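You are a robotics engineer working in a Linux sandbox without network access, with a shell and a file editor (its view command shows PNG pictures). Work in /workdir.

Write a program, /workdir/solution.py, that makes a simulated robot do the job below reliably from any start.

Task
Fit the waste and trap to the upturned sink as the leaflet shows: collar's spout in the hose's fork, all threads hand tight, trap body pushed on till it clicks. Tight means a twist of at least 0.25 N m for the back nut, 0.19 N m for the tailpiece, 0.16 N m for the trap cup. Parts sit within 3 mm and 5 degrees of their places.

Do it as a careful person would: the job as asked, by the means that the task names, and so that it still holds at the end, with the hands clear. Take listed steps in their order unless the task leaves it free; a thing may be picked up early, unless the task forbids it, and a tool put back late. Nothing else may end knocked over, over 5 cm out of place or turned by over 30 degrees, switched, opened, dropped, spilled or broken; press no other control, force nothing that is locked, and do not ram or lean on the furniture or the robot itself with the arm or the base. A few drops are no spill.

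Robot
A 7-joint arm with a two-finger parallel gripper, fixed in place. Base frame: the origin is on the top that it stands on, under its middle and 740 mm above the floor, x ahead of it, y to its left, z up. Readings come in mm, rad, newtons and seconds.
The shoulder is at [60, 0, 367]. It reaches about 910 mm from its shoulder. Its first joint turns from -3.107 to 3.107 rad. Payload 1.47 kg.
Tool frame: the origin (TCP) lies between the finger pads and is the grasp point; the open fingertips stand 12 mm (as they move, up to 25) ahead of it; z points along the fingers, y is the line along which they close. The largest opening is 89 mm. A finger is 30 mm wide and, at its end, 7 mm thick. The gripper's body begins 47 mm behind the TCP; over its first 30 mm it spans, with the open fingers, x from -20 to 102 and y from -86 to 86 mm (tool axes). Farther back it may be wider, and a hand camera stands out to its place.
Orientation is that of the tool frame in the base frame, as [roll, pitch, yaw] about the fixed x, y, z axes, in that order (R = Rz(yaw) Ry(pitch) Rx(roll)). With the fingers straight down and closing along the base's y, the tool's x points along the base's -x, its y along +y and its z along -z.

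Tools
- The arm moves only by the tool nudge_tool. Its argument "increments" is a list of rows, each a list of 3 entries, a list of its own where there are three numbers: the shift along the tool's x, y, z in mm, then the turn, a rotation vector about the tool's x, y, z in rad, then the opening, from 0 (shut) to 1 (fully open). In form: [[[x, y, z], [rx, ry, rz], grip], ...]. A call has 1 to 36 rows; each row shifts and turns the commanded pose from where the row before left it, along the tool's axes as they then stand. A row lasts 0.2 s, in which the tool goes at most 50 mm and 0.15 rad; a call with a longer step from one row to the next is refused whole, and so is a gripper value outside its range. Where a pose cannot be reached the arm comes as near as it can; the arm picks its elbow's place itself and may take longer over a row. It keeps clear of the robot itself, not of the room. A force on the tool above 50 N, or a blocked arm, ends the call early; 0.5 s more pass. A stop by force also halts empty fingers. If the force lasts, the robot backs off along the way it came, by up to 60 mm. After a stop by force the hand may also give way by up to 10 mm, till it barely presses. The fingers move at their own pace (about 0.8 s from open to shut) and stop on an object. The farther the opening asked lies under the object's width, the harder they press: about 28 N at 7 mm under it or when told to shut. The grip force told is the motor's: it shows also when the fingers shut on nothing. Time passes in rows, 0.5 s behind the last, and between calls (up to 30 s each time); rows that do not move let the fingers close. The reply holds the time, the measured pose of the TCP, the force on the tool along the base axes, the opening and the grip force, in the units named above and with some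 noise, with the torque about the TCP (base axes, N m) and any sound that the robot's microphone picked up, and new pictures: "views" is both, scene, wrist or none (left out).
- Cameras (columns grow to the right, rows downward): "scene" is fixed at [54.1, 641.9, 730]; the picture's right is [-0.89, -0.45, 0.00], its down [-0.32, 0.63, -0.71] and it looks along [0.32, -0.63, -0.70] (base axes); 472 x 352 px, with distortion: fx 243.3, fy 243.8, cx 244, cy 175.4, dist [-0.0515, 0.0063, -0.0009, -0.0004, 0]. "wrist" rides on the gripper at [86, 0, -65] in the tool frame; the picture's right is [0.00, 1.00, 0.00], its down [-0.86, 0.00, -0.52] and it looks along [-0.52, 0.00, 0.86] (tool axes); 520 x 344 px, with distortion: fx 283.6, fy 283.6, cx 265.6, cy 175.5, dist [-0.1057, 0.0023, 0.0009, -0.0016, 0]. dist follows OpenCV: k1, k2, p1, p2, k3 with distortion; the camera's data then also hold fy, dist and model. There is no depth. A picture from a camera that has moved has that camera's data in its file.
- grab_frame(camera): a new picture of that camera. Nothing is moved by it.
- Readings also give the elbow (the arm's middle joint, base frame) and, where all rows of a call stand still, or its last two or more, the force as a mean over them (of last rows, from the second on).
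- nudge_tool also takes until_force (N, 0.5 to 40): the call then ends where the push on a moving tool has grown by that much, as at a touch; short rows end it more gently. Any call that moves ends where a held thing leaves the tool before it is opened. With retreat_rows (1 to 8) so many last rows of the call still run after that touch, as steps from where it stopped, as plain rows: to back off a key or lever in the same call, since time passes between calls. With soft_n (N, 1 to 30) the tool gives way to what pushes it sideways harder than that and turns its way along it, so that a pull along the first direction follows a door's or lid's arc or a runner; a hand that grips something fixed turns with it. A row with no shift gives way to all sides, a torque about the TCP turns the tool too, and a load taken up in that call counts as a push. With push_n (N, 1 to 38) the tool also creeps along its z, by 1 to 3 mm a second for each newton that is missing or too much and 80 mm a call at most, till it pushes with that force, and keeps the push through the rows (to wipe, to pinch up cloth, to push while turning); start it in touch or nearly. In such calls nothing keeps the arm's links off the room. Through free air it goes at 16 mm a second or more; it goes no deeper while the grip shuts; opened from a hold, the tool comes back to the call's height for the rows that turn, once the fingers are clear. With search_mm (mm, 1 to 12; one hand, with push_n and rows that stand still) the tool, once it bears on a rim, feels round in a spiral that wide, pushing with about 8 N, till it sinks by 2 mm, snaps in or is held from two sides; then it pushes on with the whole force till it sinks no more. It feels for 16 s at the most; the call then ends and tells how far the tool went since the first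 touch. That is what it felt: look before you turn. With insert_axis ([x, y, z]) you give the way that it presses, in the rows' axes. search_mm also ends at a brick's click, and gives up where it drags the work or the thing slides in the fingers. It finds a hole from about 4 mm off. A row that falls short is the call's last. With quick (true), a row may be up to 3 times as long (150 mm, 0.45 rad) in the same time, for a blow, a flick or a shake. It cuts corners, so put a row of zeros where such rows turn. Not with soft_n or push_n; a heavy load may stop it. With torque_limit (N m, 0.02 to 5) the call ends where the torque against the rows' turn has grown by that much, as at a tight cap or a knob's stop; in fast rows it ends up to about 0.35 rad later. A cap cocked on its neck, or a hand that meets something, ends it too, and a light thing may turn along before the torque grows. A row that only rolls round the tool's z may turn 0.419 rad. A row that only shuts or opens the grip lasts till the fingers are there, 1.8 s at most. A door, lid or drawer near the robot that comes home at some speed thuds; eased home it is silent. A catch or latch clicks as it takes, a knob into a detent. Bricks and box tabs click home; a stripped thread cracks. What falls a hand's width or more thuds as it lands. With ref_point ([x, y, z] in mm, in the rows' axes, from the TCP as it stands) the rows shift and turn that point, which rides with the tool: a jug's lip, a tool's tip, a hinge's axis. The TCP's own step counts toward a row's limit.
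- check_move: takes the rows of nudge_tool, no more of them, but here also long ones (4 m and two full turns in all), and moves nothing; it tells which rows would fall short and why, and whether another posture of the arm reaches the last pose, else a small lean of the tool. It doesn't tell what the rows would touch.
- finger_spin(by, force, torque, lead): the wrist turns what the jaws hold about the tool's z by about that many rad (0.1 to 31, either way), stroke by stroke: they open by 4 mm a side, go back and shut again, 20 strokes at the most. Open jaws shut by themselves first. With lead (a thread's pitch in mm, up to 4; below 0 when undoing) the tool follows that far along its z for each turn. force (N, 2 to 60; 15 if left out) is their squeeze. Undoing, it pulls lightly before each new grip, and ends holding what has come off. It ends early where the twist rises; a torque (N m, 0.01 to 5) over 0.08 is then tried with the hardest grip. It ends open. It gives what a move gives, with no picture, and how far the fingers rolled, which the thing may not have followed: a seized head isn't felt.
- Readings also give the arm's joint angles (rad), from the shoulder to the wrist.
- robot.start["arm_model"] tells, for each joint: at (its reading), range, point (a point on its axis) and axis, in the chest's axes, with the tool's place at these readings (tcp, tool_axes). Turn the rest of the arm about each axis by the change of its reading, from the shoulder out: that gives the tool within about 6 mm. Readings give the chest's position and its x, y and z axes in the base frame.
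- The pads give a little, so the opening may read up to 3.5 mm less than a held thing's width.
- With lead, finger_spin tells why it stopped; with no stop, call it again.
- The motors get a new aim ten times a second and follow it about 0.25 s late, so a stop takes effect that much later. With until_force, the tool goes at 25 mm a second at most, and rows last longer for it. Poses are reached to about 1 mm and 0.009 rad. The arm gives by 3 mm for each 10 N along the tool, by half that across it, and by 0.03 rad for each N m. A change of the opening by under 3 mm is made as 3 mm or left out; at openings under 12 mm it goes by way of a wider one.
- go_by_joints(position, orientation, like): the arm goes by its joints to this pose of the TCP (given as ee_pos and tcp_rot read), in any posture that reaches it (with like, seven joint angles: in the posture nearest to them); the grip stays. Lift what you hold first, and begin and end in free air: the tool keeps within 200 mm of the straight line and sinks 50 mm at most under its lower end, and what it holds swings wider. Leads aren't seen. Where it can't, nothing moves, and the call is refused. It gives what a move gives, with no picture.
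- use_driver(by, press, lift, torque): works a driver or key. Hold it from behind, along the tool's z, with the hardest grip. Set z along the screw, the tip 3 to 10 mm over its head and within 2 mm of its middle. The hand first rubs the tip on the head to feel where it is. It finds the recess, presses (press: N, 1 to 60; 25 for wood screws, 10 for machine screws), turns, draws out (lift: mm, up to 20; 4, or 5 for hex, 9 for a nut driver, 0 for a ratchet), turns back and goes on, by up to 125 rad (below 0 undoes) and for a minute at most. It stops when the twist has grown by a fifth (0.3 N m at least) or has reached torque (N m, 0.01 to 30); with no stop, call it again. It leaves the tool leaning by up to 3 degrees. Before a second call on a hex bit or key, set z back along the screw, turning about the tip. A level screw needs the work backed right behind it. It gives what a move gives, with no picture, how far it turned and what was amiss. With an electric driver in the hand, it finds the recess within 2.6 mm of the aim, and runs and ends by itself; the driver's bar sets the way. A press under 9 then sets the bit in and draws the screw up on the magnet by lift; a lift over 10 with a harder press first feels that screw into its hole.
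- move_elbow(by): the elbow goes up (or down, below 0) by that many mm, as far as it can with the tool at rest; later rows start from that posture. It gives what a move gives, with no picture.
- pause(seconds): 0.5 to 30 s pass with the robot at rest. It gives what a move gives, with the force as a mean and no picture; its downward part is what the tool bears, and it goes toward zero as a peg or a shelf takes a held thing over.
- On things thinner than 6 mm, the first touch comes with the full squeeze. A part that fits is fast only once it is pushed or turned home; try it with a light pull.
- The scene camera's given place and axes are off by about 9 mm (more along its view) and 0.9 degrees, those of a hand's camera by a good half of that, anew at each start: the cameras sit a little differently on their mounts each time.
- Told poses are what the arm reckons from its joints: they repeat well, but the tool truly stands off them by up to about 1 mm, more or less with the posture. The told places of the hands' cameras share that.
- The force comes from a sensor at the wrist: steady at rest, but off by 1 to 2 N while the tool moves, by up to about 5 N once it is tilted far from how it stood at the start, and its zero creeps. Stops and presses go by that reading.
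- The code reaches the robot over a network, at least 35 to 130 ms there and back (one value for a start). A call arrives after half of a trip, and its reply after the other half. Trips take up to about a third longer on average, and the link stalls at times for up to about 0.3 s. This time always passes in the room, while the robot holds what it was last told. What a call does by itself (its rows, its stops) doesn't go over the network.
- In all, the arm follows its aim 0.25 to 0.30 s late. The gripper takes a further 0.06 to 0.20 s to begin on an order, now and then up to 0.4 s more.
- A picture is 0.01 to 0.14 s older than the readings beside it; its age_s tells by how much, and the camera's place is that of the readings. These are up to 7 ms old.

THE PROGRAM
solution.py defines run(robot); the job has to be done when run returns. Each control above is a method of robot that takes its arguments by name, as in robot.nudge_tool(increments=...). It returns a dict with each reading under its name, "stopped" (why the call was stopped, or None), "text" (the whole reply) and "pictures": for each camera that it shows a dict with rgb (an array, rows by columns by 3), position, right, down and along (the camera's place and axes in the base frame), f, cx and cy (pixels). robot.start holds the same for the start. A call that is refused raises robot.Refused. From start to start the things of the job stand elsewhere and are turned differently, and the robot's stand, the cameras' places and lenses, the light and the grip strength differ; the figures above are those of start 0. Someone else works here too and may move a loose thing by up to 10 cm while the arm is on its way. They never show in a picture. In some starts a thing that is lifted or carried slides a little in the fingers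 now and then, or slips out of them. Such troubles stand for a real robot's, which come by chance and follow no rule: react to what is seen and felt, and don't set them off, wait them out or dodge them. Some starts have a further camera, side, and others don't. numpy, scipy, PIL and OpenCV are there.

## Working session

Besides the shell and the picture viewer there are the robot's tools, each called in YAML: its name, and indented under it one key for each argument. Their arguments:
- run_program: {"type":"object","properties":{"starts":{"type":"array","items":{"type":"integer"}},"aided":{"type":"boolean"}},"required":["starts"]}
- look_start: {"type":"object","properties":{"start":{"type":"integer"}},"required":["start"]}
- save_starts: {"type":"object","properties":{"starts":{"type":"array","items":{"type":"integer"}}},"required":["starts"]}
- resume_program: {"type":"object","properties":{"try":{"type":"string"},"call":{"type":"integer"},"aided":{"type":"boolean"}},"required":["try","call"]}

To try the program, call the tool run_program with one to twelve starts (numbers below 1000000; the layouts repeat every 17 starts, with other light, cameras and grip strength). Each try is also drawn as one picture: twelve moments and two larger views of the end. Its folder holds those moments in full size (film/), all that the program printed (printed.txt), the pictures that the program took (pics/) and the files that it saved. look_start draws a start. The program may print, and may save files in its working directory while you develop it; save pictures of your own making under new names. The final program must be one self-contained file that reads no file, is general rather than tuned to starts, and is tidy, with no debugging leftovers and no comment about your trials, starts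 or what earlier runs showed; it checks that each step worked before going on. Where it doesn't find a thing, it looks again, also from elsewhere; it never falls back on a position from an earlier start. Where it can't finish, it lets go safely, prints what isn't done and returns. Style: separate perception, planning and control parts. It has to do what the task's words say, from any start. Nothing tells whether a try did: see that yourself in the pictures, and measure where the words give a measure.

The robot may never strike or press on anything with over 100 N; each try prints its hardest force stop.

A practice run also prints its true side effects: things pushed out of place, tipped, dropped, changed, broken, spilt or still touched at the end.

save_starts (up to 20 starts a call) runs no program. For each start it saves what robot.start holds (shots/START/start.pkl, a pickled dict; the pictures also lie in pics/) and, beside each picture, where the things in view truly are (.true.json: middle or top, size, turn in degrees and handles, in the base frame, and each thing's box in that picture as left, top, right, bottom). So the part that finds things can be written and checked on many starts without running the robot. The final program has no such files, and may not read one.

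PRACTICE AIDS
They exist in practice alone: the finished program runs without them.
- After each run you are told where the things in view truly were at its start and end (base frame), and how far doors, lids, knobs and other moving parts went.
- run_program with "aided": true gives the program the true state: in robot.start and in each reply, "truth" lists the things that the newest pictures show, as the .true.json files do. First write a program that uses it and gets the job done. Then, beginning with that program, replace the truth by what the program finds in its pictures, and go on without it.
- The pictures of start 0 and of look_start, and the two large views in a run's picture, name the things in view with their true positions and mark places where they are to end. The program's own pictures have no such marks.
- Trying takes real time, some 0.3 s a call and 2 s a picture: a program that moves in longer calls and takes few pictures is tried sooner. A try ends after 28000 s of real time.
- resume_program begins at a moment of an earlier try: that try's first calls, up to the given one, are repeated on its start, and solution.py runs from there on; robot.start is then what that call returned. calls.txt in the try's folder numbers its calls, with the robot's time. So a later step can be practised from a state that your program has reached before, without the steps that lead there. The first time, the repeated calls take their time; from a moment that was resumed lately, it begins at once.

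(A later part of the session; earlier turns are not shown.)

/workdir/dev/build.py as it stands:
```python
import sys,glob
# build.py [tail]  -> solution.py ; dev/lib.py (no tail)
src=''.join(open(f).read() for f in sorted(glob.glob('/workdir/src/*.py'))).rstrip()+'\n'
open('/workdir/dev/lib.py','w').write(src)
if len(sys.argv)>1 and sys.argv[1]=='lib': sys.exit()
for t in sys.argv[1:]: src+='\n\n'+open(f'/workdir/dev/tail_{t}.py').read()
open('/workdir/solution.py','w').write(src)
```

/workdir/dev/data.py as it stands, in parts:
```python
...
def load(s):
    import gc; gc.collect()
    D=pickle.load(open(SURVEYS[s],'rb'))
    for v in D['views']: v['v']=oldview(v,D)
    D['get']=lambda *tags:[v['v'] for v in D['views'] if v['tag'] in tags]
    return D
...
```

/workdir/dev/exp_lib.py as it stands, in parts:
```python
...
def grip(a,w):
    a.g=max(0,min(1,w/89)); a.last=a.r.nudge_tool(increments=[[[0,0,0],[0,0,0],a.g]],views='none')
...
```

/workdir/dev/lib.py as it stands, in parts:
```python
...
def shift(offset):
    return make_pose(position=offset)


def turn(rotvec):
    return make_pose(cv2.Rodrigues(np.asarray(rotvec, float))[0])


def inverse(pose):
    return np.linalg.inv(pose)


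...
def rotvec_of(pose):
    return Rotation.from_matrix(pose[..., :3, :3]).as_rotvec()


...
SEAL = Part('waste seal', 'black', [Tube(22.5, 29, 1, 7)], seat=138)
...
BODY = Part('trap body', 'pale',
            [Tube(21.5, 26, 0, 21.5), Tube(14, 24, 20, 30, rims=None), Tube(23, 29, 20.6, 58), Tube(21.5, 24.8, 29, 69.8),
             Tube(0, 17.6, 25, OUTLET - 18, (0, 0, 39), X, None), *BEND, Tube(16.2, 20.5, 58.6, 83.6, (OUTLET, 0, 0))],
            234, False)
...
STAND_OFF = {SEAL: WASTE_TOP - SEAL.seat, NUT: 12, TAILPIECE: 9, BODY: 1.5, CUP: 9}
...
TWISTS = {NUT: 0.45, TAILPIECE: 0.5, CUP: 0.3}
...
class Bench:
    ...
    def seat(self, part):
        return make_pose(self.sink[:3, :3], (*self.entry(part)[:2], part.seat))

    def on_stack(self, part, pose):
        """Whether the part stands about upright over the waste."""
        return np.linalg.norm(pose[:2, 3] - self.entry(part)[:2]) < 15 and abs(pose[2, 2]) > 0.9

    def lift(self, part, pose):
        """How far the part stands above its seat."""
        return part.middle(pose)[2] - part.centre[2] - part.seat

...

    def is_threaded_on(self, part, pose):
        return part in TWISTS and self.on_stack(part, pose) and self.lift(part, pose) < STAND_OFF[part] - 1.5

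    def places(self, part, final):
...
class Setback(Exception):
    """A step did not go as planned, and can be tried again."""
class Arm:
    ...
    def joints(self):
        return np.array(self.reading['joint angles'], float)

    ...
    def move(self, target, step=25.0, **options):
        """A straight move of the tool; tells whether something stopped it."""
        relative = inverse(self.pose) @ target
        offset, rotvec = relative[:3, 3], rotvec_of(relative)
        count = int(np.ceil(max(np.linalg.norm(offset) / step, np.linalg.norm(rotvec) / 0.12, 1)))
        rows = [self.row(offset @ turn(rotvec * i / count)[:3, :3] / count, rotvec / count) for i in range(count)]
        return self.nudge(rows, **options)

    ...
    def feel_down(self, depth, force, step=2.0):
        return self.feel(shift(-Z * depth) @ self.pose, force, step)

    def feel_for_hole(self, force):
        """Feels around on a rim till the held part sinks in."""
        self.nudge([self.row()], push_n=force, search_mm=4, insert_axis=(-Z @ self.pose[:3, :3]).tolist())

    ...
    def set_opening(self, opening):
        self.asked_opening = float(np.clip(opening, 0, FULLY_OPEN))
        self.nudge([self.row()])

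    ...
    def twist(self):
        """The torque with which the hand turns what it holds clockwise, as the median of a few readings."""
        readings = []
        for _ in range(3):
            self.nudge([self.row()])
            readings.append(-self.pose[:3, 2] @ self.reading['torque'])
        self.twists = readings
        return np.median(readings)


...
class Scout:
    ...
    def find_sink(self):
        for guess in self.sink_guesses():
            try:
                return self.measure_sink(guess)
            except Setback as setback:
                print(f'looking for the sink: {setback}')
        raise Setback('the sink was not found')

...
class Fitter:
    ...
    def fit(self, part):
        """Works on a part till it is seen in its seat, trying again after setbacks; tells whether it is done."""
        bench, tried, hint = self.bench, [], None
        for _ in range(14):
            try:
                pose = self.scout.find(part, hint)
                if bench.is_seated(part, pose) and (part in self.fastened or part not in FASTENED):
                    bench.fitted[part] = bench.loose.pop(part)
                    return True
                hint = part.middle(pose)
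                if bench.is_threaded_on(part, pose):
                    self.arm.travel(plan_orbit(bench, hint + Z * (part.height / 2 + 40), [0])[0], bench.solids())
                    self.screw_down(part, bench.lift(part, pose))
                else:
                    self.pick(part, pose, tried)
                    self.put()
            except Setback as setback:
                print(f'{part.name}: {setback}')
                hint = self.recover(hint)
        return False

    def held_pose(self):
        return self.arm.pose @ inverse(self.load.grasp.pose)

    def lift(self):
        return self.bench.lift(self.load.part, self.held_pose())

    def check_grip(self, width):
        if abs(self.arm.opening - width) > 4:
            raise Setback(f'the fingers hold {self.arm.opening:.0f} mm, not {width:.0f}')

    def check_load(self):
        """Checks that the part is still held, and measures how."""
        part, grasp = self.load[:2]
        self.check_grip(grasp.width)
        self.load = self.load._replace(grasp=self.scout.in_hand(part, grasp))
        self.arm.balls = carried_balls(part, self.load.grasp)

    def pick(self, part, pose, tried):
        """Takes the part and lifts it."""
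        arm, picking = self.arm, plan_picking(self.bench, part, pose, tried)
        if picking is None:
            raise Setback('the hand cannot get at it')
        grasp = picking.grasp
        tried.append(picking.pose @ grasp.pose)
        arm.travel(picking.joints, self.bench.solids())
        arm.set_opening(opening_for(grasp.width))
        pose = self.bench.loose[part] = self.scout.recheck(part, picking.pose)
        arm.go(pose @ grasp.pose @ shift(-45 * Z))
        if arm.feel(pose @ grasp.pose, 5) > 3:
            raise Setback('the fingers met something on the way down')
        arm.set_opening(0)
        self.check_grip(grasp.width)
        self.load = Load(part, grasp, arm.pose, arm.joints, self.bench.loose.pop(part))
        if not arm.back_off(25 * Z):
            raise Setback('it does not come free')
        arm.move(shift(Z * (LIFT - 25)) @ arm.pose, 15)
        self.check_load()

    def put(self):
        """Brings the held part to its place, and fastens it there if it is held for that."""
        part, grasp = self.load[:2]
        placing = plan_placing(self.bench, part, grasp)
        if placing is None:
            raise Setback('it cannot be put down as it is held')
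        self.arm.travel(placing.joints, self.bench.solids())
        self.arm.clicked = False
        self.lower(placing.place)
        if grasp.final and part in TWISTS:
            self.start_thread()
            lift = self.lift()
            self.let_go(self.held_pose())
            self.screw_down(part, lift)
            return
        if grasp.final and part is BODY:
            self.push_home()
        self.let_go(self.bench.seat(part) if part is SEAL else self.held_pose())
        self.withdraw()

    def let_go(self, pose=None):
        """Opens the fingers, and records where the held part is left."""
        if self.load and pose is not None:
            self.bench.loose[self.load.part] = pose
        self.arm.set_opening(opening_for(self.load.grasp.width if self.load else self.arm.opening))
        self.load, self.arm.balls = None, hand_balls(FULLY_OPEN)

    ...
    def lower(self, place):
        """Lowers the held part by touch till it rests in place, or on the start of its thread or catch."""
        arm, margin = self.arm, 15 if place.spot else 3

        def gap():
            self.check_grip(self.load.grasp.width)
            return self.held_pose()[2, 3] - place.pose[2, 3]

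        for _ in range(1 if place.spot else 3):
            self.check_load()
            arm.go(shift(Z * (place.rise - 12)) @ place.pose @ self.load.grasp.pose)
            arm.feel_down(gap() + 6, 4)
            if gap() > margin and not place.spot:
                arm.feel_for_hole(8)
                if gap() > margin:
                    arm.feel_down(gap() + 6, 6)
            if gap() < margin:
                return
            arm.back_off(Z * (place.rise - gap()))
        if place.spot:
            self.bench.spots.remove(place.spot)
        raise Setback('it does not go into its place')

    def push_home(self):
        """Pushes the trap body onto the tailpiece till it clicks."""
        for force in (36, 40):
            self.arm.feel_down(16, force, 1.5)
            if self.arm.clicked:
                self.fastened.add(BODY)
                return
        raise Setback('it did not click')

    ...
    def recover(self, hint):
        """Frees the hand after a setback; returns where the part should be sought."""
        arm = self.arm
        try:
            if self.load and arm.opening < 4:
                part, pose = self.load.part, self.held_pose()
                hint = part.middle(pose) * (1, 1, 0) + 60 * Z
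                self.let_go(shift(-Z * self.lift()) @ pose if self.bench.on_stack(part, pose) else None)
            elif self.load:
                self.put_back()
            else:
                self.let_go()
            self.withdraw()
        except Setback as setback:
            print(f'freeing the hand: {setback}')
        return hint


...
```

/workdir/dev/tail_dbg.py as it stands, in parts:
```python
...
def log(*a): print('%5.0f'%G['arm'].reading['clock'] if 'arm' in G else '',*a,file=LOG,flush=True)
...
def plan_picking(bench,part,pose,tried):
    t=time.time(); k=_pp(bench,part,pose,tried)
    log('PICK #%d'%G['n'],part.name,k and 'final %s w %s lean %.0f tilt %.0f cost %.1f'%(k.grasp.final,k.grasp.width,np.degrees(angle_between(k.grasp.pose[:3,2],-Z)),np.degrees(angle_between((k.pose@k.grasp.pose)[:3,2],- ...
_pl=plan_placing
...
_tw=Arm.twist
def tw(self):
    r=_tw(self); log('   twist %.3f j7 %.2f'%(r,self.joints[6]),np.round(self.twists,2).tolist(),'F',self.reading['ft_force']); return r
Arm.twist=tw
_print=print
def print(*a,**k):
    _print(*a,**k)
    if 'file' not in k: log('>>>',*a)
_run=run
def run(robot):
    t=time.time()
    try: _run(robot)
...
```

```bash
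cd /workdir; ls runs | tail -20; for r in runs/026_start1 runs/030_start4 runs/027_start4; do echo == $r; grep -v "  twist" $r/log.txt | awk '/tailpiece: fitted/{f=1} /trap body: fitted/{f=0} f' | cut -c1-250; done
```

```text
022_start32
023_start21
024_start21
025_start1
026_start1
027_start10
027_start13
027_start15
027_start4
028_start15
029_start10
029_start13
029_start15
029_start2
029_start4
029_start8
030_start10
030_start13
030_start15
030_start4
== runs/026_start1
  596 >>> tailpiece: fitted
  607   44:search trap body 0.25 err [-0.7 -0.7 -0.5] tilt 0.5/0 yaw 90.3/90.0 true [365.0, 595.0, 60.0] (8 guesses, 2.3s)
  607   45:search trap cup 0.30 err [-1.3 -1.4 -2.4] tilt 0.7/0 true [257.0, 633.0, 44.0] (3 guesses, 0.6s)
  607   46:search dip tube 0.20 err [-0.  -0.9 -0.7] tilt 0.3/0 true [468.0, 564.0, 54.0] (2 guesses, 0.3s)
  621   47:examine trap body 0.24 err [-0.4 -0.3 -0.5] tilt 0.6/0 yaw 90.3/90.0 true [365.0, 595.0, 60.0] moved [0.3 0.3 0. ] [ 0.1  0.2 -0. ]
  621 PICK #277 trap body final True w 57 lean 0 tilt 1 cost 0.0 [1.1 0.8 0.  1.4 0.  0.9 0. ] 1.2s
  628   48:recheck trap body 0.27 err [-0.7 -0.5 -0.6] tilt 1.0/0 yaw 90.6/90.0 true [365.0, 595.0, 60.0] moved [-0.3 -0.2 -0.1] [-0.3  0.3  0.2]
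  633    #283 nudge_tool {'until_force': 6} [364.6 560.   74.6] F [-0.8, -0.5, -0.2] T [0.06, -0.14, 0.0] w 67.9 
  636    #285 nudge_tool {'until_force': 20} [364.5 559.3 100.2] F [-0.8, -0.3, -1.4] T [0.01, -0.13, -0.01] w 58.1 
  639   49:in_hand trap body -0.06 err [-0.4 -0.4 -0.9] tilt 0.6/0 yaw 89.9/90.0 true [365.0, 595.0, 150.0] moved [ 0.3  0.5 -0.5] [-0.2  0.4  0.7]
  639   50:in_hand trap body -0.06 err [-0.4 -0.4 -0.9] tilt 0.6/0 yaw 89.9/90.0 true [365.0, 595.0, 150.0] (27 guesses, 2.4s)
  639 >>> trap body: it does not show between the fingers
  644    #288 nudge_tool {'until_force': 15} [365.1 558.4 204.4] F [-0.9, -0.3, -1.4] T [0.0, -0.14, -0.01] w 58.1 
  649    #290 nudge_tool {'until_force': 4} [365.  560.7  74.6] F [-0.9, -0.9, 0.2] T [0.05, -0.14, -0.01] w 58.1 stopped in row 12: TOUCH
  653    #292 nudge_tool {'until_force': 15} [364.3 559.7 103.2] F [-0.8, -0.2, -0.6] T [0.02, -0.14, 0.0] w 69.3 
  660   51:examine trap body 0.24 err [-0.6 -0.  -0.5] tilt 0.6/0 yaw 90.2/90.0 true [365.0, 595.0, 60.0] moved [0.1 0.5 0.1] [ 0.2 -0.4 -0.3]
  660 PICK #297 trap body final True w 57 lean 0 tilt 1 cost 0.0 [ 1.1  0.8  0.   1.4  0.   0.9 -1. ] 0.8s
  667   52:recheck trap body 0.19 err [-0.  -0.1 -0.6] tilt 0.5/0 yaw 90.0/90.0 true [365.0, 595.0, 60.0] moved [ 0.6 -0.1 -0.1] [-0.3 -0.8 -0.3]
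  672    #303 nudge_tool {'until_force': 6} [364.  559.3  75.1] F [-0.9, -0.4, -0.4] T [0.05, -0.14, 0.0] w 69.3 
  676    #305 nudge_tool {'until_force': 20} [364.2 560.  101.1] F [-0.7, -0.4, -1.5] T [0.02, -0.13, 0.0] w 58.1 
  678   53:in_hand trap body 0.04 err [0.1 0.6 0.1] tilt 0.7/0 yaw 89.4/89.0 true [365.0, 595.0, 150.0] moved [ 0.6  0.4 -0.1] [-0.9  0.4  0.3]
  678   54:in_hand trap body 0.04 err [0.1 0.6 0.1] tilt 0.7/0 yaw 89.4/89.0 true [365.0, 595.0, 150.0] (27 guesses, 1.6s)
  685   55:in_hand trap body 0.11 err [-0.2  0.6  0.1] tilt 0.2/1 yaw 90.1/90.0 true [340.0, 294.0, 317.0] moved [-0.1 -0.1 -0. ] [ 0.2 -0.1 -0. ]
  685   56:in_hand trap body 0.11 err [-0.2  0.6  0.1] tilt 0.2/1 yaw 90.1/90.0 true [340.0, 294.0, 317.0] (27 guesses, 1.5s)
  691    #313 nudge_tool {'until_force': 4} [339.7 259.8 301.7] F [-0.9, -0.5, -1.1] T [0.03, -0.15, 0.0] w 58.1 
  695    #314 nudge_tool {'until_force': 36} [340.1 260.1 287.6] F [-9.6, -7.7, 22.8] T [-0.19, 0.16, 0.02] w 58.1 heard: snap
  699    #316 nudge_tool {'until_force': 15} [340.3 259.6 307.2] F [-0.8, -0.4, -0.1] T [0.04, -0.14, 0.0] w 68.2 
  707   57:inspect trap body 0.12 err [-0.4 -0.3 -0.7] tilt 0.4/0 yaw 90.4/90.0 true [340.0, 295.0, 276.0] moved [-0.1  0.1 -0.5] [-0.   0.4  0.3]
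== runs/030_start4
  598 >>> tailpiece: fitted
  610   37:examine trap body 0.32 err [0.7 0.4 0.1] tilt 89.9/90 yaw -144.6/-145.0 true [503.0, 213.0, 35.0] moved [0.5 0.8 0.2] [-0.1  0.3 -0. ]
  610 PICK #289 trap body final False w 48.5 lean 90 tilt 26 cost 5.6 [ 0.5  0.9 -0.   1.2 -0.   1.4  1.5] 2.4s
  618   38:recheck trap body 0.28 err [ 0.9 -0.2 -0.2] tilt 89.7/90 yaw -144.6/-145.0 true [503.0, 213.0, 35.0] moved [ 0.2 -0.6 -0.2] [0.2 0.1 0.1]
  624    #296 nudge_tool {'until_force': 5} [515.6 262.4  58. ] F [0.2, 0.1, 0.6] T [-0.01, 0.0, -0.01] w 60.0 
  627    #298 nudge_tool {'until_force': 12} [516.  262.5  82.1] F [0.0, 0.1, -0.2] T [0.02, -0.03, -0.01] w 48.3 
  630   39:in_hand trap body 0.23 err [ 0.  -0.4 -0.2] tilt 90.8/91 yaw -144.7/-145.0 true [504.0, 213.0, 125.0] moved [ 0.2  0.7 -0.4] [-0.4  0.5  1.2]
  630 PLACE #300 (None, array([-1.2,  0.2,  0. ,  2.4,  1. ,  1.9,  0.5]), np.float64(0.6))
  637   40:in_hand trap body 0.26 err [ 0.3  0.5 -0.5] tilt 2.2/2 yaw 105.0/105.0 true [345.0, -93.0, 318.0] moved [-0.5 -0.4  1. ] [ 0.2 -2.1 -0.4]
  642    #308 nudge_tool {'until_force': 4} [ 348.  -137.7  311. ] F [-0.8, -0.8, -0.5] T [0.1, -0.15, 0.05] w 48.3 stopped in row 16: TOUCH
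  646    #310 nudge_tool {'until_force': 12} [ 332.9 -163.6  311.9] F [0.1, -0.5, -1.0] T [0.16, -0.12, 0.08] w 59.6 
  658   41:inspect trap body 0.20 err [-0.2  0.5 -0.6] tilt 0.2/0 yaw 105.8/106.0 true [345.0, -94.0, 277.0] moved [-0.1 -0.1 -0.2] [ 0.1 -0.   0.2]
  658 PICK #318 trap body final True w 57 lean 0 tilt 0 cost 0.4 [ 0.5 -0.7 -0.7  2.4 -0.4  1.4 -1.3] 1.8s
  663   42:recheck trap body 0.15 err [-0.7  0.5 -0.8] tilt 0.9/0 yaw 106.1/106.0 true [345.0, -94.0, 277.0] moved [-0.4 -0.  -0.2] [-0.2  0.7  0.3]
  669    #324 nudge_tool {'until_force': 5} [ 354.  -126.9  291.8] F [0.1, 0.0, 0.3] T [0.01, 0.01, 0.01] w 67.6 
  673    #326 nudge_tool {'until_force': 12} [ 353.5 -127.1  317.5] F [0.1, -0.1, -0.7] T [-0.03, 0.0, -0.01] w 58.0 
  675   43:in_hand trap body 0.18 err [ 0.1  0.6 -0.2] tilt 0.6/0 yaw 105.8/105.0 true [344.0, -94.0, 367.0] moved [ 0.3  0.1 -0.5] [-0.3  0.5 -0. ]
  675 PLACE #328 (None, array([ 0.4, -0.7, -0.7,  2.5, -0.4,  1.3, -0.3]), np.float64(0.2))
  678   44:in_hand trap body 0.20 err [ 0.3 -0.1 -0.1] tilt 0.2/1 yaw 45.1/45.0 true [378.0, -102.0, 317.0] moved [ 0.  -0.   0.1] [0.  0.1 0.1]
  684    #333 nudge_tool {'until_force': 4} [ 353.9 -126.9  292.2] F [0.1, 0.0, 0.7] T [0.07, -0.01, 0.0] w 58.0 stopped in row 18: TOUCH
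  687    #334 nudge_tool {'until_force': 36} [ 355.3 -126.8  286.1] F [-5.8, 2.9, 20.8] T [0.02, 0.14, 0.02] w 58.0 heard: snap
  691    #336 nudge_tool {'until_force': 12} [ 353.4 -126.8  306.3] F [0.0, -0.2, 0.2] T [0.02, -0.01, 0.01] w 68.3 
  700   45:inspect trap body 0.19 err [ 0.5  0.7 -0.8] tilt 0.1/0 yaw 45.1/45.0 true [378.0, -103.0, 276.0] moved [-1.5 -0.4  4.5] [ 0.1  0.2 -0.1]
== runs/027_start4
  558 >>> tailpiece: fitted
  570   36:search trap body 0.15 err [1.2 0.6 0.8] tilt 89.8/90 yaw -145.1/-145.0 true [503.0, 213.0, 35.0] (8 guesses, 1.9s)
  570   37:search trap cup 0.31 err [ 0.4  0.5 -0.9] tilt 0.6/0 true [669.0, 60.0, 44.0] (8 guesses, 1.4s)
  570   38:search dip tube 0.30 err [0.7 0.4 0.6] tilt 66.9/66 true [637.0, -69.0, 26.0] (5 guesses, 0.7s)
  588   39:examine trap body 0.29 err [ 0.5  0.5 -0.4] tilt 89.6/90 yaw -145.0/-145.0 true [503.0, 213.0, 35.0] moved [-0.7 -0.2 -1.2] [-0.1  0.5  0.2]
  588 PICK #291 trap body final False w 51 lean 75 tilt 18 cost 5.1 [ 0.5  0.6 -0.   1.8 -0.3  1.   1.7] 6.0s
  599   40:recheck trap body 0.19 err [ 0.5  0.4 -0.2] tilt 89.7/90 yaw -145.0/-145.0 true [503.0, 213.0, 35.0] moved [ 0.  -0.   0.3] [-0.1 -0.  -0.1]
  604    #297 nudge_tool {'until_force': 6} [553.  204.2  57. ] F [-0.4, -0.1, 0.6] T [0.03, -0.05, 0.0] w 62.1 
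  608    #299 nudge_tool {'until_force': 20} [551.9 204.9  82.3] F [-0.3, 0.0, -0.4] T [0.0, -0.08, 0.0] w 51.5 
  610   41:in_hand trap body 0.17 err [ 0.5  0.  -0.5] tilt 91.2/91 yaw -144.2/-144.0 true [502.0, 214.0, 125.0] moved [-0.5 -0.3 -0.2] [0.3 1.6 0.3]
  610   42:in_hand trap body 0.17 err [ 0.5  0.  -0.5] tilt 91.2/91 yaw -144.2/-144.0 true [502.0, 214.0, 125.0] (27 guesses, 2.1s)
  619   43:in_hand trap body 0.07 err [0.3 1.6 0.6] tilt 0.8/1 yaw 135.8/135.0 true [329.0, -103.0, 317.0] moved [-0.7  0.2  0.9] [-0.9  0.8 -0. ]
  619   44:in_hand trap body 0.08 err [1.1 3.6 0.6] tilt 1.8/1 yaw 134.5/135.0 true [329.0, -103.0, 317.0] (27 guesses, 2.2s)
  625    #309 nudge_tool {'until_force': 4} [ 350.9 -137.9  255.6] F [-0.4, -0.1, -1.6] T [0.11, -0.08, 0.05] w 51.5 stopped in row 8: TOUCH
  628    #311 nudge_tool {'until_force': 15} [ 342.6 -167.   262.6] F [0.0, -0.5, -0.8] T [0.13, -0.09, 0.03] w 62.1 
  640   45:examine trap body -0.19 err [  29.5 -214.3  260.6] tilt 2.9/24 yaw 134.7/-136.0 true [301.0, 112.0, 34.0] moved [ 1.5 -0.1  1.4] [-0.8 -2.5 -0.5]
  640   46:search trap body -0.06 err [ 18.1 -49.5 105.2] tilt 39.1/24 yaw -75.0/-136.0 true [301.0, 112.0, 34.0] (8 guesses, 1.2s)
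  640   47:search trap body -0.06 err [-28.3  -9.2  -3.4] tilt 71.2/24 yaw -43.9/-136.0 true [301.0, 112.0, 34.0] (8 guesses, 1.1s)
  657   48:search trap body 0.24 err [-0.3  0.4  0.9] tilt 24.8/24 yaw -136.1/-136.0 true [301.0, 112.0, 34.0] (8 guesses, 3.4s)
  666   49:examine trap body 0.23 err [ 0.7 -0.2  0.2] tilt 24.4/24 yaw -135.7/-136.0 true [301.0, 112.0, 34.0] moved [ 1.  -0.6 -0.7] [-0.8 -0.2  0.1]
  666 PICK #332 trap body final False w 48.5 lean 75 tilt 52 cost 5.3 [ 0.5  0.7  0.   1.8  0.   1.6 -0.1] 0.9s
  673   50:recheck trap body 0.24 err [ 0.5 -0.6  0.2] tilt 24.6/24 yaw -135.3/-136.0 true [301.0, 112.0, 34.0] moved [-0.2 -0.4 -0. ] [-0.2 -0.5  0.2]
  678    #339 nudge_tool {'until_force': 6} [322.4 128.2  86.4] F [0.3, 0.0, 0.5] T [0.0, -0.03, -0.04] w 58.9 
  681    #341 nudge_tool {'until_force': 20} [322.7 128.2 110.5] F [0.3, 0.0, -0.3] T [0.02, -0.04, -0.04] w 48.3 
  684   51:in_hand trap body 0.21 err [-0.  -0.2 -0.1] tilt 24.2/24 yaw -135.6/-135.0 true [301.0, 111.0, 123.0] moved [ 0.4  0.1 -0.2] [ 0.1 -0.1  0.4]
  689   52:in_hand trap body 0.24 err [-0.3 -0.1  0.1] tilt 0.3/0 yaw -105.1/-105.0 true [345.0, -161.0, 317.0] moved [ 0.2 -0.  -0. ] [-0.   0.3 -0.3]
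  693    #350 nudge_tool {'until_force': 4} [ 360.1 -116.4  321.7] F [-0.1, 0.0, -0.6] T [0.05, -0.02, -0.03] w 48.3 
  696    #352 nudge_tool {'until_force': 15} [374.6 -91.4 329.3] F [-0.1, -0.1, 0.5] T [0.03, -0.02, -0.06] w 59.6 
  706   53:examine trap body 0.17 err [-0.4 -0.  -0.6] tilt 0.5/0 yaw -104.6/-104.0 true [345.0, -161.0, 277.0] moved [-0.3 -0.1 -8.8] [0.2 0.2 0.5]
  706 PICK #359 trap body final True w 57 lean 0 tilt 0 cost 0.4 [ 0.5 -0.7 -0.7  2.4 -0.4  1.4  2.4] 1.9s
  715   54:recheck trap body 0.12 err [-0.2 -0.1 -0.8] tilt 0.1/0 yaw -104.6/-104.0 true [345.0, -161.0, 277.0] moved [ 0.2 -0.1 -0.1] [ 0.2 -0.5  0. ]
  720    #366 nudge_tool {'until_force': 6} [ 353.5 -127.2  292.4] F [0.1, -0.2, 0.4] T [0.02, 0.0, 0.0] w 67.6 
  723    #368 nudge_tool {'until_force': 20} [ 353.5 -127.2  317.7] F [0.0, -0.2, -0.4] T [0.05, -0.02, 0.0] w 58.0 
  726   55:in_hand trap body 0.18 err [-0.3 -0.1 -0. ] tilt 0.6/0 yaw -104.4/-104.0 true [344.0, -161.0, 367.0] moved [ 0.4 -0.2 -0. ] [ 0.6  0.2 -0.2]
  726   56:in_hand trap body 0.18 err [-0.3 -0.1 -0. ] tilt 0.6/0 yaw -104.4/-104.0 true [344.0, -161.0, 367.0] (27 guesses, 2.1s)
  732   57:in_hand trap body 0.20 err [ 0.4  0.2 -0.2] tilt 0.2/1 yaw 45.1/45.0 true [379.0, -103.0, 318.0] moved [0.1 0.1 0. ] [ 0.1  0.2 -0. ]
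  737    #375 nudge_tool {'until_force': 4} [ 353.4 -127.2  301.6] F [0.3, 0.0, -0.4] T [0.02, -0.03, 0.0] w 58.0 
  741    #376 nudge_tool {'until_force': 36} [ 355.  -127.   286.4] F [-6.8, 5.2, 22.5] T [0.21, 0.16, 0.04] w 58.0 heard: snap
  745    #378 nudge_tool {'until_force': 15} [ 353.1 -127.2  306.5] F [-0.1, 0.0, 0.3] T [-0.01, -0.03, 0.01] w 68.3 
  754   58:inspect trap body 0.19 err [ 0.3  0.6 -1.1] tilt 0.3/0 yaw 45.1/45.0 true [378.0, -103.0, 276.0] moved [-0.2  0.1 -0.9] [0.1 0.3 0.2]
```

```bash
cd /workdir && for r in runs/030_start10 runs/030_start15; do echo == $r; grep -v "  twist" $r/log.txt | awk '/overflow collar: fitted/{f=1} f' | head -50 | cut -c1-230; done
```

```text
== runs/030_start10
  212 >>> overflow collar: fitted
  219   19:examine fibre washer 0.40 err [ 0.6 -0.2 -0. ] tilt 0.5/0 true [361.0, -293.0, 28.0] moved [ 0.3 -0.6  2.8] [-1.6  0.9  0.2]
  219 PICK #104 fibre washer final True w 57 lean 0 tilt 1 cost 1.0 [-0.8  0.2  0.   2.4  0.   0.5 -1.4] 1.2s
  229   20:recheck fibre washer 0.34 err [-0.1  0.2  0.2] tilt 0.6/0 true [361.0, -293.0, 28.0] moved [-0.6  0.4  0.3] [0.5 0.2 0. ]
  235    #111 nudge_tool {'until_force': 5} [ 360.  -292.9   45.5] F [0.1, -0.3, 0.1] T [0.04, 0.01, 0.0] w 67.6 
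  238    #113 nudge_tool {'until_force': 12} [ 360.1 -292.8   71.1] F [0.0, -0.2, -0.1] T [0.03, 0.01, -0.02] w 56.1 
  241   21:in_hand fibre washer 0.24 err [-0.7 -0.2 -0.6] tilt 1.2/1 true [361.0, -292.0, 116.0] moved [0.3 0.1 1.9] [-1.  -1.5 -0.6]
  241 PLACE #115 (None, array([ 0. ,  0. , -0. ,  2.3, -0. ,  0.8,  2.4]), np.float64(0.2))
  249   22:in_hand fibre washer 0.25 err [ 0.7 -0.1 -1.3] tilt 0.1/1 true [495.0, 14.0, 222.0] moved [-0.4 -0.1  0.5] [-0.1 -0.2 -0. ]
  256    #122 nudge_tool {'until_force': 4} [496.   14.8 189.9] F [-0.1, -0.4, 0.7] T [0.06, 0.02, 0.01] w 56.1 stopped in row 22: TOUCH
  260    #124 nudge_tool {'until_force': 12} [497.1  15.8 220.7] F [0.1, -0.3, -0.1] T [0.05, 0.01, -0.01] w 68.5 
  269   23:inspect fibre washer 0.22 err [ 0.3 -1.  -0.5] tilt 1.3/0 true [495.0, 14.0, 170.0] moved [-0.6 -1.1 -0.1] [ 1.1 -0.2  0. ]
  269 >>> fibre washer: fitted
  279   24:examine back nut 0.30 err [-0.5 -1.1 -0.2] tilt 0.7/0 true [242.0, -125.0, 25.0] moved [ 2.2 -0.9  1.9] [-0.1 -1.1 -0.2]
  279 PICK #135 back nut final False w 56.5 lean 15 tilt 15 cost 5.9 [-0.6 -0.1  0.   2.8 -0.   0.6 -0.1] 0.8s
  283   25:recheck back nut 0.26 err [-0.1 -0.8  0.2] tilt 0.3/0 true [242.0, -125.0, 25.0] moved [0.4 0.3 0.4] [-0.2  0.4  0. ]
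  289    #141 nudge_tool {'until_force': 5} [ 246.  -127.3   41.4] F [-0.2, -0.7, -0.1] T [0.1, -0.04, -0.03] w 68.5 
  293    #143 nudge_tool {'until_force': 12} [ 245.8 -127.4   66.3] F [0.2, -0.7, -0.4] T [0.1, 0.03, -0.03] w 55.6 
  296   26:in_hand back nut 0.22 err [0.8 0.1 0.5] tilt 0.6/1 true [241.0, -126.0, 113.0] moved [ 0.1 -0.3  0.3] [ 0.1 -0.3 -0.6]
  296 PLACE #145 (None, array([0. , 0.2, 0. , 2. , 0. , 1.2, 0. ]), np.float64(0.0))
  302   27:in_hand back nut 0.23 err [0.9 0.  1.1] tilt 0.5/0 true [494.0, 14.0, 225.0] moved [-0.2  0.2  0.1] [ 0.1 -0.4 -0.6]
  308    #152 nudge_tool {'until_force': 4} [500.   14.1 208.9] F [0.2, -0.4, 0.4] T [0.1, 0.01, -0.04] w 55.6 stopped in row 13: TOUCH
  311    #154 nudge_tool {'until_force': 12} [507.8  13.6 238.4] F [0.0, -0.6, -0.3] T [0.07, 0.01, -0.02] w 67.6 
  321   28:inspect back nut 0.24 err [ 0.2  0.1 -0.1] tilt 0.2/0 true [495.0, 14.0, 191.0] moved [-0.3 -0.  -0.7] [-0.1 -0.2  0. ]
  321 PICK #159 back nut final True w 56.5 lean 0 tilt 0 cost 0.0 [ 0.  -0.1  0.   2.2  0.   1.  -1.3] 1.2s
  325   29:recheck back nut 0.26 err [ 0.  -0.2  0.2] tilt 1.0/0 true [495.0, 14.0, 191.0] moved [-0.2 -0.3  0.3] [0.8 0.4 0. ]
  331    #165 nudge_tool {'until_force': 5} [495.4  13.1 208.4] F [-0.2, -0.8, 0.1] T [0.11, -0.04, 0.01] w 67.6 
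  334    #167 nudge_tool {'until_force': 12} [495.   13.2 208.3] F [2.0, -0.6, 0.1] T [0.09, 0.01, 0.0] w 57.1 stopped in row 3: TOUCH
  334 >>> back nut: it does not come free
  338    #169 nudge_tool {'until_force': 12} [495.8  12.5 239.2] F [0.0, -0.5, -0.1] T [0.06, -0.01, -0.01] w 67.2 
  346   30:inspect back nut 0.23 err [-0.1  0.1 -0.2] tilt 0.7/0 true [495.0, 14.0, 191.0] moved [-0.   0.5 -0. ] [-0.9 -0.8 -0.1]
  346 PICK #174 back nut final True w 56.5 lean 0 tilt 1 cost 0.0 [ 0.  -0.1  0.   2.3  0.   0.9  2.1] 1.1s
  351   31:recheck back nut 0.22 err [ 0.3  0.2 -0.3] tilt 1.0/0 true [495.0, 14.0, 191.0] moved [ 0.5  0.1 -0.1] [-1.1  0.1 -0. ]
  357    #180 nudge_tool {'until_force': 5} [495.   14.2 208.4] F [0.0, -0.5, 0.2] T [0.06, 0.0, 0.0] w 67.2 
  360    #182 nudge_tool {'until_force': 12} [494.8  14.2 208.7] F [-0.2, 0.8, -0.1] T [0.14, 0.0, 0.0] w 55.6 stopped in row 3: TOUCH
  360 >>> back nut: it does not come free
  363    #184 nudge_tool {'until_force': 12} [495.1  14.  239.3] F [0.0, -0.7, -0.4] T [0.09, -0.03, -0.01] w 67.6 
  372   32:inspect back nut 0.22 err [ 0.1 -0.   0.2] tilt 0.3/0 true [495.0, 14.0, 191.0] moved [ 0.2  0.1 -0. ] [0.8 0.2 0. ]
  372 PICK #189 back nut final True w 56.5 lean 0 tilt 0 cost 0.0 [ 0.  -0.1 -0.   2.2 -0.   1.  -2.6] 1.0s
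  377   33:recheck back nut 0.25 err [-0.  -0.2  0.3] tilt 1.0/0 true [495.0, 14.0, 191.0] moved [-0.1 -0.2  0.1] [1.1 0.8 0. ]
  383    #195 nudge_tool {'until_force': 5} [494.9  12.8 208.8] F [-0.2, -0.4, -0.2] T [0.07, -0.05, -0.01] w 67.6 
  386    #197 nudge_tool {'until_force': 12} [495.6  13.9 209.7] F [0.7, 0.3, -0.2] T [0.09, 0.01, 0.02] w 55.6 stopped in row 3: TOUCH
  386 >>> back nut: it does not come free
  389    #199 nudge_tool {'until_force': 12} [495.3  12.4 239.6] F [0.0, -0.5, -0.2] T [0.08, -0.02, -0.01] w 67.6 
  399   34:inspect back nut 0.23 err [ 0.  -0.1 -0.1] tilt 0.2/0 true [495.0, 14.0, 191.0] moved [-0.4 -0.4 -1.3] [-1.3 -0.5  0.1]
  399 PICK #204 back nut final True w 56.5 lean 0 tilt 0 cost 0.0 [ 0.  -0.1 -0.   2.2 -0.   1.   1.3] 0.9s
  403   35:recheck back nut 0.26 err [ 0.  -0.5  0.4] tilt 1.8/0 true [495.0, 14.0, 191.0] moved [-0.  -0.4  0.4] [-0.9 -1.5  0. ]
  409    #210 nudge_tool {'until_force': 5} [494.4  13.8 208.8] F [0.1, -0.6, -0.2] T [0.1, -0.01, 0.0] w 67.6 
  412    #212 nudge_tool {'until_force': 12} [494.9  13.9 209.1] F [1.9, -0.2, -0.3] T [0.11, 0.01, 0.0] w 57.1 stopped in row 3: TOUCH
  412 >>> back nut: it does not come free
== runs/030_start15
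  200 >>> overflow collar: fitted
  208   21:examine fibre washer 0.35 err [ 0.4 -0.4  0.2] tilt 11.6/11 true [443.0, -203.0, 25.0] moved [0.3 0.1 0. ] [-1.2 -1.9 -0.3]
  208 PICK #99 fibre washer final True w 57 lean 15 tilt 8 cost 2.1 [-0.5  0.2 -0.   2.5 -0.3  0.3 -1.2] 1.0s
  217   22:recheck fibre washer 0.27 err [ 0.4 -0.2  0.7] tilt 10.7/11 true [443.0, -203.0, 25.0] moved [-0.   0.1  0.5] [-0.3  0.8  0. ]
  223    #106 nudge_tool {'until_force': 5} [ 442.9 -200.8   43. ] F [-0.1, 0.7, 0.2] T [-0.12, -0.01, -0.02] w 68.0 
  224    #107 nudge_tool {} [ 445.  -205.1   53.8] F [-0.4, -4.4, 7.0] T [0.03, 0.05, 0.12] w 8.0 stopped in row 1: the held thing left the tool; the commanded pose is now the measured one
  224 >>> fibre washer: the fingers hold 8 mm, not 57
  228    #109 nudge_tool {'until_force': 12} [ 442.7 -197.3   79.9] F [-0.1, 0.2, -0.2] T [-0.04, -0.01, 0.0] w 27.0 
  235   23:examine fibre washer -0.27 err [27.4  0.3 -6.5] tilt 9.4/15 true [420.0, -203.0, 27.0] moved [ 4.   0.6 -5.3] [ 3.1 13.4  1.7]
  235   24:search fibre washer 0.37 err [-0.1  0.3  0.9] tilt 14.9/15 true [420.0, -203.0, 27.0] moved [0.2 0.4 0.7] [-2.7  3.7 -1.3]
  242   25:examine fibre washer 0.38 err [-0.   0.3  0.7] tilt 15.3/15 true [420.0, -203.0, 27.0] moved [ 0.  -0.  -0.2] [-0.5 -0.5 -0.1]
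  242 PICK #118 fibre washer final True w 57 lean 0 tilt 15 cost 1.7 [-0.4  0.2 -0.   2.5 -0.7  0.4  1.9] 0.7s
  250   26:recheck fibre washer 0.33 err [0.  0.3 1.3] tilt 14.6/15 true [420.0, -203.0, 27.0] moved [ 0.1 -0.   0.6] [ 0.7  0.1 -0. ]
  255    #124 nudge_tool {'until_force': 5} [ 420.3 -197.7   45.5] F [-0.1, 0.1, 0.2] T [-0.02, 0.0, 0.0] w 68.0 
  259    #126 nudge_tool {'until_force': 12} [ 420.2 -197.7   70.5] F [-0.1, 0.0, 0.0] T [-0.01, 0.01, 0.0] w 57.4 
  262   27:in_hand fibre washer 0.22 err [ 0.2 -0.1  0. ] tilt 15.1/16 true [420.0, -202.0, 117.0] moved [-0.4  0.1  1.3] [-0.7  0.4  0.1]
  262 PLACE #128 (None, array([ 0.4, -0.5, -0. ,  2.7,  0. ,  0.9, -0.4]), np.float64(0.3))
  268   28:in_hand fibre washer 0.23 err [ 0.1 -0.4 -0.1] tilt 0.5/1 true [340.0, 111.0, 222.0] moved [ 0.1 -0.1 -0. ] [-0.4  0.1  0.1]
  275    #135 nudge_tool {'until_force': 4} [340.6 109.8 189.4] F [-0.2, 0.1, 0.8] T [-0.01, 0.04, 0.01] w 57.4 stopped in row 22: TOUCH
  278    #137 nudge_tool {'until_force': 12} [340.8 109.7 219.4] F [-0.2, 0.3, -0.1] T [-0.04, 0.0, 0.01] w 68.0 
  288   29:inspect fibre washer 0.19 err [0.3 0.1 0.4] tilt 0.2/0 true [340.0, 110.0, 170.0] moved [0.3 0.2 0.2] [ 0.  0. -0.]
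  288 >>> fibre washer: fitted
  298   30:examine back nut 0.27 err [ 0.3 -0.4  0.4] tilt 26.3/26 true [227.0, -147.0, 19.0] moved [ 0.2  0.2 -0.6] [-0.7  1.2 -0.2]
  298 PICK #148 back nut final False w 56.5 lean 30 tilt 5 cost 5.7 [ 0.4 -0.6 -1.4  2.9 -1.1  0.7  0.9] 0.7s
  304   31:recheck back nut 0.21 err [ 0.2 -0.8  0.1] tilt 26.1/26 true [227.0, -147.0, 19.0] moved [-0.1 -0.4 -0.3] [ 0.4 -0.3  0.2]
  310    #155 nudge_tool {'until_force': 5} [ 228.6 -147.7   35.6] F [-0.1, 0.2, -0.1] T [-0.03, 0.01, 0.02] w 68.0 
  314    #157 nudge_tool {'until_force': 12} [ 228.6 -147.9   60.9] F [0.1, 0.3, -0.3] T [-0.04, 0.04, 0.01] w 55.9 
  316   32:in_hand back nut 0.16 err [-0.4 -0.5  1.2] tilt 25.9/27 true [227.0, -148.0, 110.0] moved [-0.1  0.3 -1.8] [ 0.  -0.  -0.2]
  316   33:in_hand back nut 0.16 err [-0.5 -0.5  1.2] tilt 25.9/27 true [227.0, -148.0, 110.0] (24 guesses, 1.3s)
  316 PLACE #159 (None, array([0.3, 0. , 0. , 2.3, 0. , 1.4, 0.1]), np.float64(0.1))
  324   34:in_hand back nut 0.19 err [1.8 1.1 0.5] tilt 1.0/1 true [340.0, 110.0, 226.0] moved [ 1.4 -0.5 -1.1] [ 0.   0.9 -0.7]
  329    #166 nudge_tool {'until_force': 4} [347.9 111.9 205.2] F [3.4, 2.8, -2.2] T [0.01, 0.01, 0.02] w 55.9 stopped in row 13: TOUCH
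  333    #168 nudge_tool {'until_force': 12} [361.6 115.6 232.2] F [0.6, 0.2, 0.0] T [-0.03, 0.09, 0.05] w 67.3 
  343   35:inspect back nut 0.24 err [0.2 0.3 0. ] tilt 1.2/0 true [340.0, 110.0, 191.0] moved [-1.4 -0.2 -0.9] [-0.7  1.1  0. ]
  343 PICK #173 back nut final True w 56.5 lean 0 tilt 1 cost 0.2 [ 0.4 -0.5  0.   2.6 -0.   1.   0.1] 1.0s
  348   36:recheck back nut 0.22 err [0.2 0.3 0.3] tilt 1.2/0 true [340.0, 110.0, 191.0] moved [0.  0.1 0.2] [-0.1 -2.1  0. ]
  354    #179 nudge_tool {'until_force': 5} [340.9 111.2 208.8] F [-0.1, 0.0, 0.2] T [0.01, 0.01, -0.01] w 67.3 
  357    #181 nudge_tool {'until_force': 12} [341.  110.7 209.1] F [0.2, -0.7, 0.2] T [-0.02, 0.01, 0.01] w 55.5 stopped in row 3: TOUCH
  357 >>> back nut: it does not come free
  361    #183 nudge_tool {'until_force': 12} [340.6 111.7 239.7] F [0.0, 0.0, -0.2] T [-0.01, 0.01, 0.0] w 67.6 
  370   37:inspect back nut 0.22 err [0.1 0.2 0.1] tilt 0.5/0 true [340.0, 110.0, 191.0] moved [-1.1 -0.3 -0.5] [ 0.2  0.9 -0. ]
  370 PICK #188 back nut final True w 56.5 lean 0 tilt 0 cost 0.2 [ 0.4 -0.5  0.   2.7 -0.   1.  -1.2] 0.6s
  374   38:recheck back nut 0.25 err [-0.3  0.5  1. ] tilt 1.0/0 true [340.0, 110.0, 191.0] moved [-0.4  0.3  0.9] [ 0.9 -1.   0. ]
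  380    #194 nudge_tool {'until_force': 5} [339.3 110.4 209.2] F [-0.2, 0.0, 0.3] T [0.01, -0.03, 0.01] w 67.6 
  383    #196 nudge_tool {'until_force': 12} [339.9 111.1 209.6] F [-0.1, -0.1, 0.5] T [-0.01, 0.03, 0.01] w 57.4 stopped in row 3: TOUCH
  383 >>> back nut: it does not come free
  386    #198 nudge_tool {'until_force': 12} [339.  110.8 239.8] F [-0.2, 0.1, -0.2] T [-0.02, 0.0, -0.01] w 67.3 
  395   39:inspect back nut 0.22 err [-0.1 -0.   0.2] tilt 0.3/0 true [340.0, 110.0, 191.0] moved [-0.3 -1.3 -0.9] [-0.9  0.6 -0.1]
  395 PICK #203 back nut final True w 56.5 lean 0 tilt 0 cost 0.2 [ 0.4 -0.6  0.   2.7 -0.   1.   2.5] 0.9s
  399   40:recheck back nut 0.24 err [-0.1 -0.3  1. ] tilt 1.5/0 true [340.0, 110.0, 191.0] moved [ 0.  -0.3  0.8] [-1.3  0.8 -0. ]
```

```bash
cd /workdir && python3 - <<'EOF'
import re
def sub(f,a,b,n=1):
    s=open(f).read(); assert s.count(a)>=1,(f,a); open(f,'w').write(s.replace(a,b) if n==0 else s.replace(a,b,n))
J='src/j_fitter.py'
sub(J,"""        bench, tried, hint = self.bench, [], None
""","""        bench, tried, hint, spun = self.bench, [], None, False
""")
sub(J,"""                if bench.is_threaded_on(part, pose):
""","""                spun = bench.is_threaded_on(part, pose, -1.5 if spun else 2)
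                if spun:
""")
sub(J,"""        arm.set_opening(0)
        self.check_grip(grasp.width)
""","""        self.grip(grasp.width)
""")
sub(J,"""            arm.set_opening(0)
            self.check_grip(width)
""","""            self.grip(width)
""")
sub(J,"""    def check_load(self):
""","""    def grip(self, width):
        self.arm.set_opening(width - 14)
        self.check_grip(width)

    def check_load(self):
""")
sub(J,"""        if grasp.final and part is BODY:
            self.push_home()
        self.let_go(self.bench.seat(part) if part is SEAL else self.held_pose())
""","""        if grasp.final and part is BODY:
            self.align()
            self.push_home()
        self.let_go(self.bench.seat(part) if grasp.final and part in (SEAL, BODY) else self.held_pose())
""")
sub(J,"""            arm.feel_down(gap() + 6, 4)
            if gap() > margin and not place.spot:
                arm.feel_for_hole(8)
                if gap() > margin:
                    arm.feel_down(gap() + 6, 6)
            if gap() < margin:
                return
""","""            for force, around in [(4, False)] + [(7, False), (8, True), (6, False)] * (not place.spot):
                if around:
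                    arm.feel_for_hole(force)
                else:
                    arm.feel_down(gap() + 6, force)
                if gap() < margin:
                    return
""")
sub(J,"""    def push_home(self):
""","""    def align(self):
        \"\"\"Turns the held part about its axis till it is seen to face as in its seat.\"\"\"
        for _ in range(4):
            self.check_load()
            pose = self.held_pose()
            angle = rotvec_of(self.bench.seat(self.load.part) @ inverse(pose))[2]
            if abs(angle) < 0.025:
                return
            self.arm.move(shift(pose[:3, 3]) @ turn(Z * angle) @ shift(-pose[:3, 3]) @ self.arm.pose)
        raise Setback('it does not turn the right way')

    def push_home(self):
""")
sub(J,"if self.load and arm.opening < 4:","if self.load and arm.opening < max(self.load.grasp.width - 11, 4):")
G='src/g_grasps.py'
sub(G,"""    def is_threaded_on(self, part, pose):
        return part in TWISTS and self.on_stack(part, pose) and self.lift(part, pose) < STAND_OFF[part] - 1.5
""","""    def is_threaded_on(self, part, pose, margin):
        \"\"\"Whether the part stands on its thread, no higher than the margin above the thread's start.\"\"\"
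        return part in TWISTS and self.on_stack(part, pose) and self.lift(part, pose) < STAND_OFF[part] + margin
""")
D='dev/tail_dbg.py'
sub(D,"""'final %s w %s lean %.0f tilt %.0f cost %.1f'%(k.grasp.final,k.grasp.width,""","""'final %s w %s gc %.1f lean %.0f tilt %.0f cost %.1f'%(k.grasp.final,k.grasp.width,k.grasp.cost,""")
sub(D,"""    if 'file' not in k: log('>>>',*a)
""","""    if 'file' not in k: log('>>>',*a)
    import sys
    if sys.exc_info()[0] not in (None,Setback): _print(traceback.format_exc()[-700:]); log(traceback.format_exc())
""")
sub(D,"""def tw(self):
    r=_tw(self); log('   twist %.3f j7 %.2f'%(r,self.joints[6]),np.round(self.twists,2).tolist(),'F',self.reading['ft_force']); return r""",
"""def tw(self):
    r=_tw(self); log('   twist %.3f j7 %.2f'%(r,self.joints[6]),'F',self.reading['ft_force']); return r""")
sub('src/h_control.py',"        self.twists = readings\n","")
sub(J,"""            except Setback as setback:
                print(f'{part.name}: {setback}')
""","""            except Exception as trouble:
                print(f'{part.name}: {trouble}')
""")
sub(J,"""    except Setback as setback:
        print(setback)
    print(""","""    except Exception as trouble:
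        print(trouble)
    print(""")
EOF
python3 dev/build.py dbg && python3 -c "import ast;ast.parse(open('solution.py').read())" && python3 -m pyflakes dev/lib.py 2>/dev/null | head
```

```text
(no output)
```

run_program:
  starts: [10,13]
  aided: true

```text
start 10: the program ran to its end; ended at 1089 s after 478 calls; force stops 0; side effects: none; picture: runs/031_start10/film.png
truly, at the start (base frame, mm): waste seal middle [301.0, -216.0, 30.0], turned 45.0 degrees; overflow collar middle [232.0, -280.0, 29.0], turned -149.0 degrees; fibre washer middle [361.0, -293.0, 28.0], turned 48.0 degrees; dip tube middle [763.0, -17.0, 36.0], turned -41.0 degrees; back nut middle [242.0, -125.0, 25.0], turned 168.0 degrees; tailpiece middle [156.0, -173.0, 51.0], turned -118.0 degrees; trap body middle [707.0, 127.0, 43.0], turned -34.0 degrees; trap cup middle [810.0, 223.0, 44.0], turned -103.0 degrees
truly, at the end (base frame, mm): waste seal middle [495.0, 15.0, 142.0], turned 70.0 degrees; overflow collar middle [505.0, 24.0, 157.0], turned 44.0 degrees; fibre washer middle [496.0, 14.0, 170.0], turned -149.0 degrees; back nut middle [495.0, 14.0, 179.0], turned -177.0 degrees; tailpiece middle [495.0, 14.0, 221.0], turned 28.0 degrees; trap body middle [520.0, 39.0, 276.0], turned 45.0 degrees; trap cup middle [495.0, 14.0, 317.0], turned -169.0 degrees
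waste seal: fitted
overflow collar: fitted
fibre washer: fitted
back nut: fitted
tailpiece: fitted
trap body: fitted
dip tube: fitted
trap cup: fitted
The waste and trap are fitted.
calls 478 pics 95 clock 1089 real 547

start 13: the program ran to its end; ended at 2005 s after 1171 calls; force stops 0; side effects: sk nut on the floor; picture: runs/031_start13/film.png
truly, at the start (base frame, mm): waste seal middle [276.0, -133.0, 22.0], turned 79.0 degrees; overflow collar middle [482.0, -276.0, 11.0], turned -58.0 degrees; fibre washer middle [455.0, -90.0, 28.0], turned 90.0 degrees; dip tube middle [311.0, 429.0, 36.0], turned 139.0 degrees; back nut middle [383.0, -268.0, 7.0], turned -48.0 degrees; tailpiece middle [203.0, -303.0, 24.0], turned 160.0 degrees; trap body middle [406.0, 637.0, 43.0], turned 15.0 degrees; trap cup middle [434.0, 522.0, 44.0], turned 41.0 degrees
truly, at the end (base frame, mm): waste seal middle [340.0, 210.0, 142.0], turned 55.0 degrees; overflow collar middle [340.0, 224.0, 157.0], turned 90.0 degrees; fibre washer middle [340.0, 210.0, 170.0], turned 145.0 degrees; dip tube middle [311.0, 429.0, 36.0], turned 139.0 degrees; tailpiece middle [203.0, -303.0, 24.0], turned 160.0 degrees; trap body middle [406.0, 637.0, 43.0], turned 15.0 degrees; trap cup middle [434.0, 522.0, 44.0], turned 41.0 degrees
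waste seal: fitted
overflow collar: fitted
fibre washer: fitted
back nut: the arm was stopped on its way (the held thing left the tool; the commanded pose is now the measured one)
back nut: it is nowhere to be seen
back nut: it is nowhere to be seen
back nut: it is nowhere to be seen
back nut: it is nowhere to be seen
back nut: it is nowhere to be seen
back nut: it is nowhere to be seen
back nut: it is nowhere to be seen
back nut: it is nowhere to be seen
back nut: it is nowhere to be seen
back nut: it is nowhere to be seen
back nut: it is nowhere to be seen
back nut: it is nowhere to be seen
back nut: it is nowhere to be seen
not done: back nut, tailpiece, trap body, dip tube, trap cup
calls 1171 pics 353 clock 2005 real 916
```

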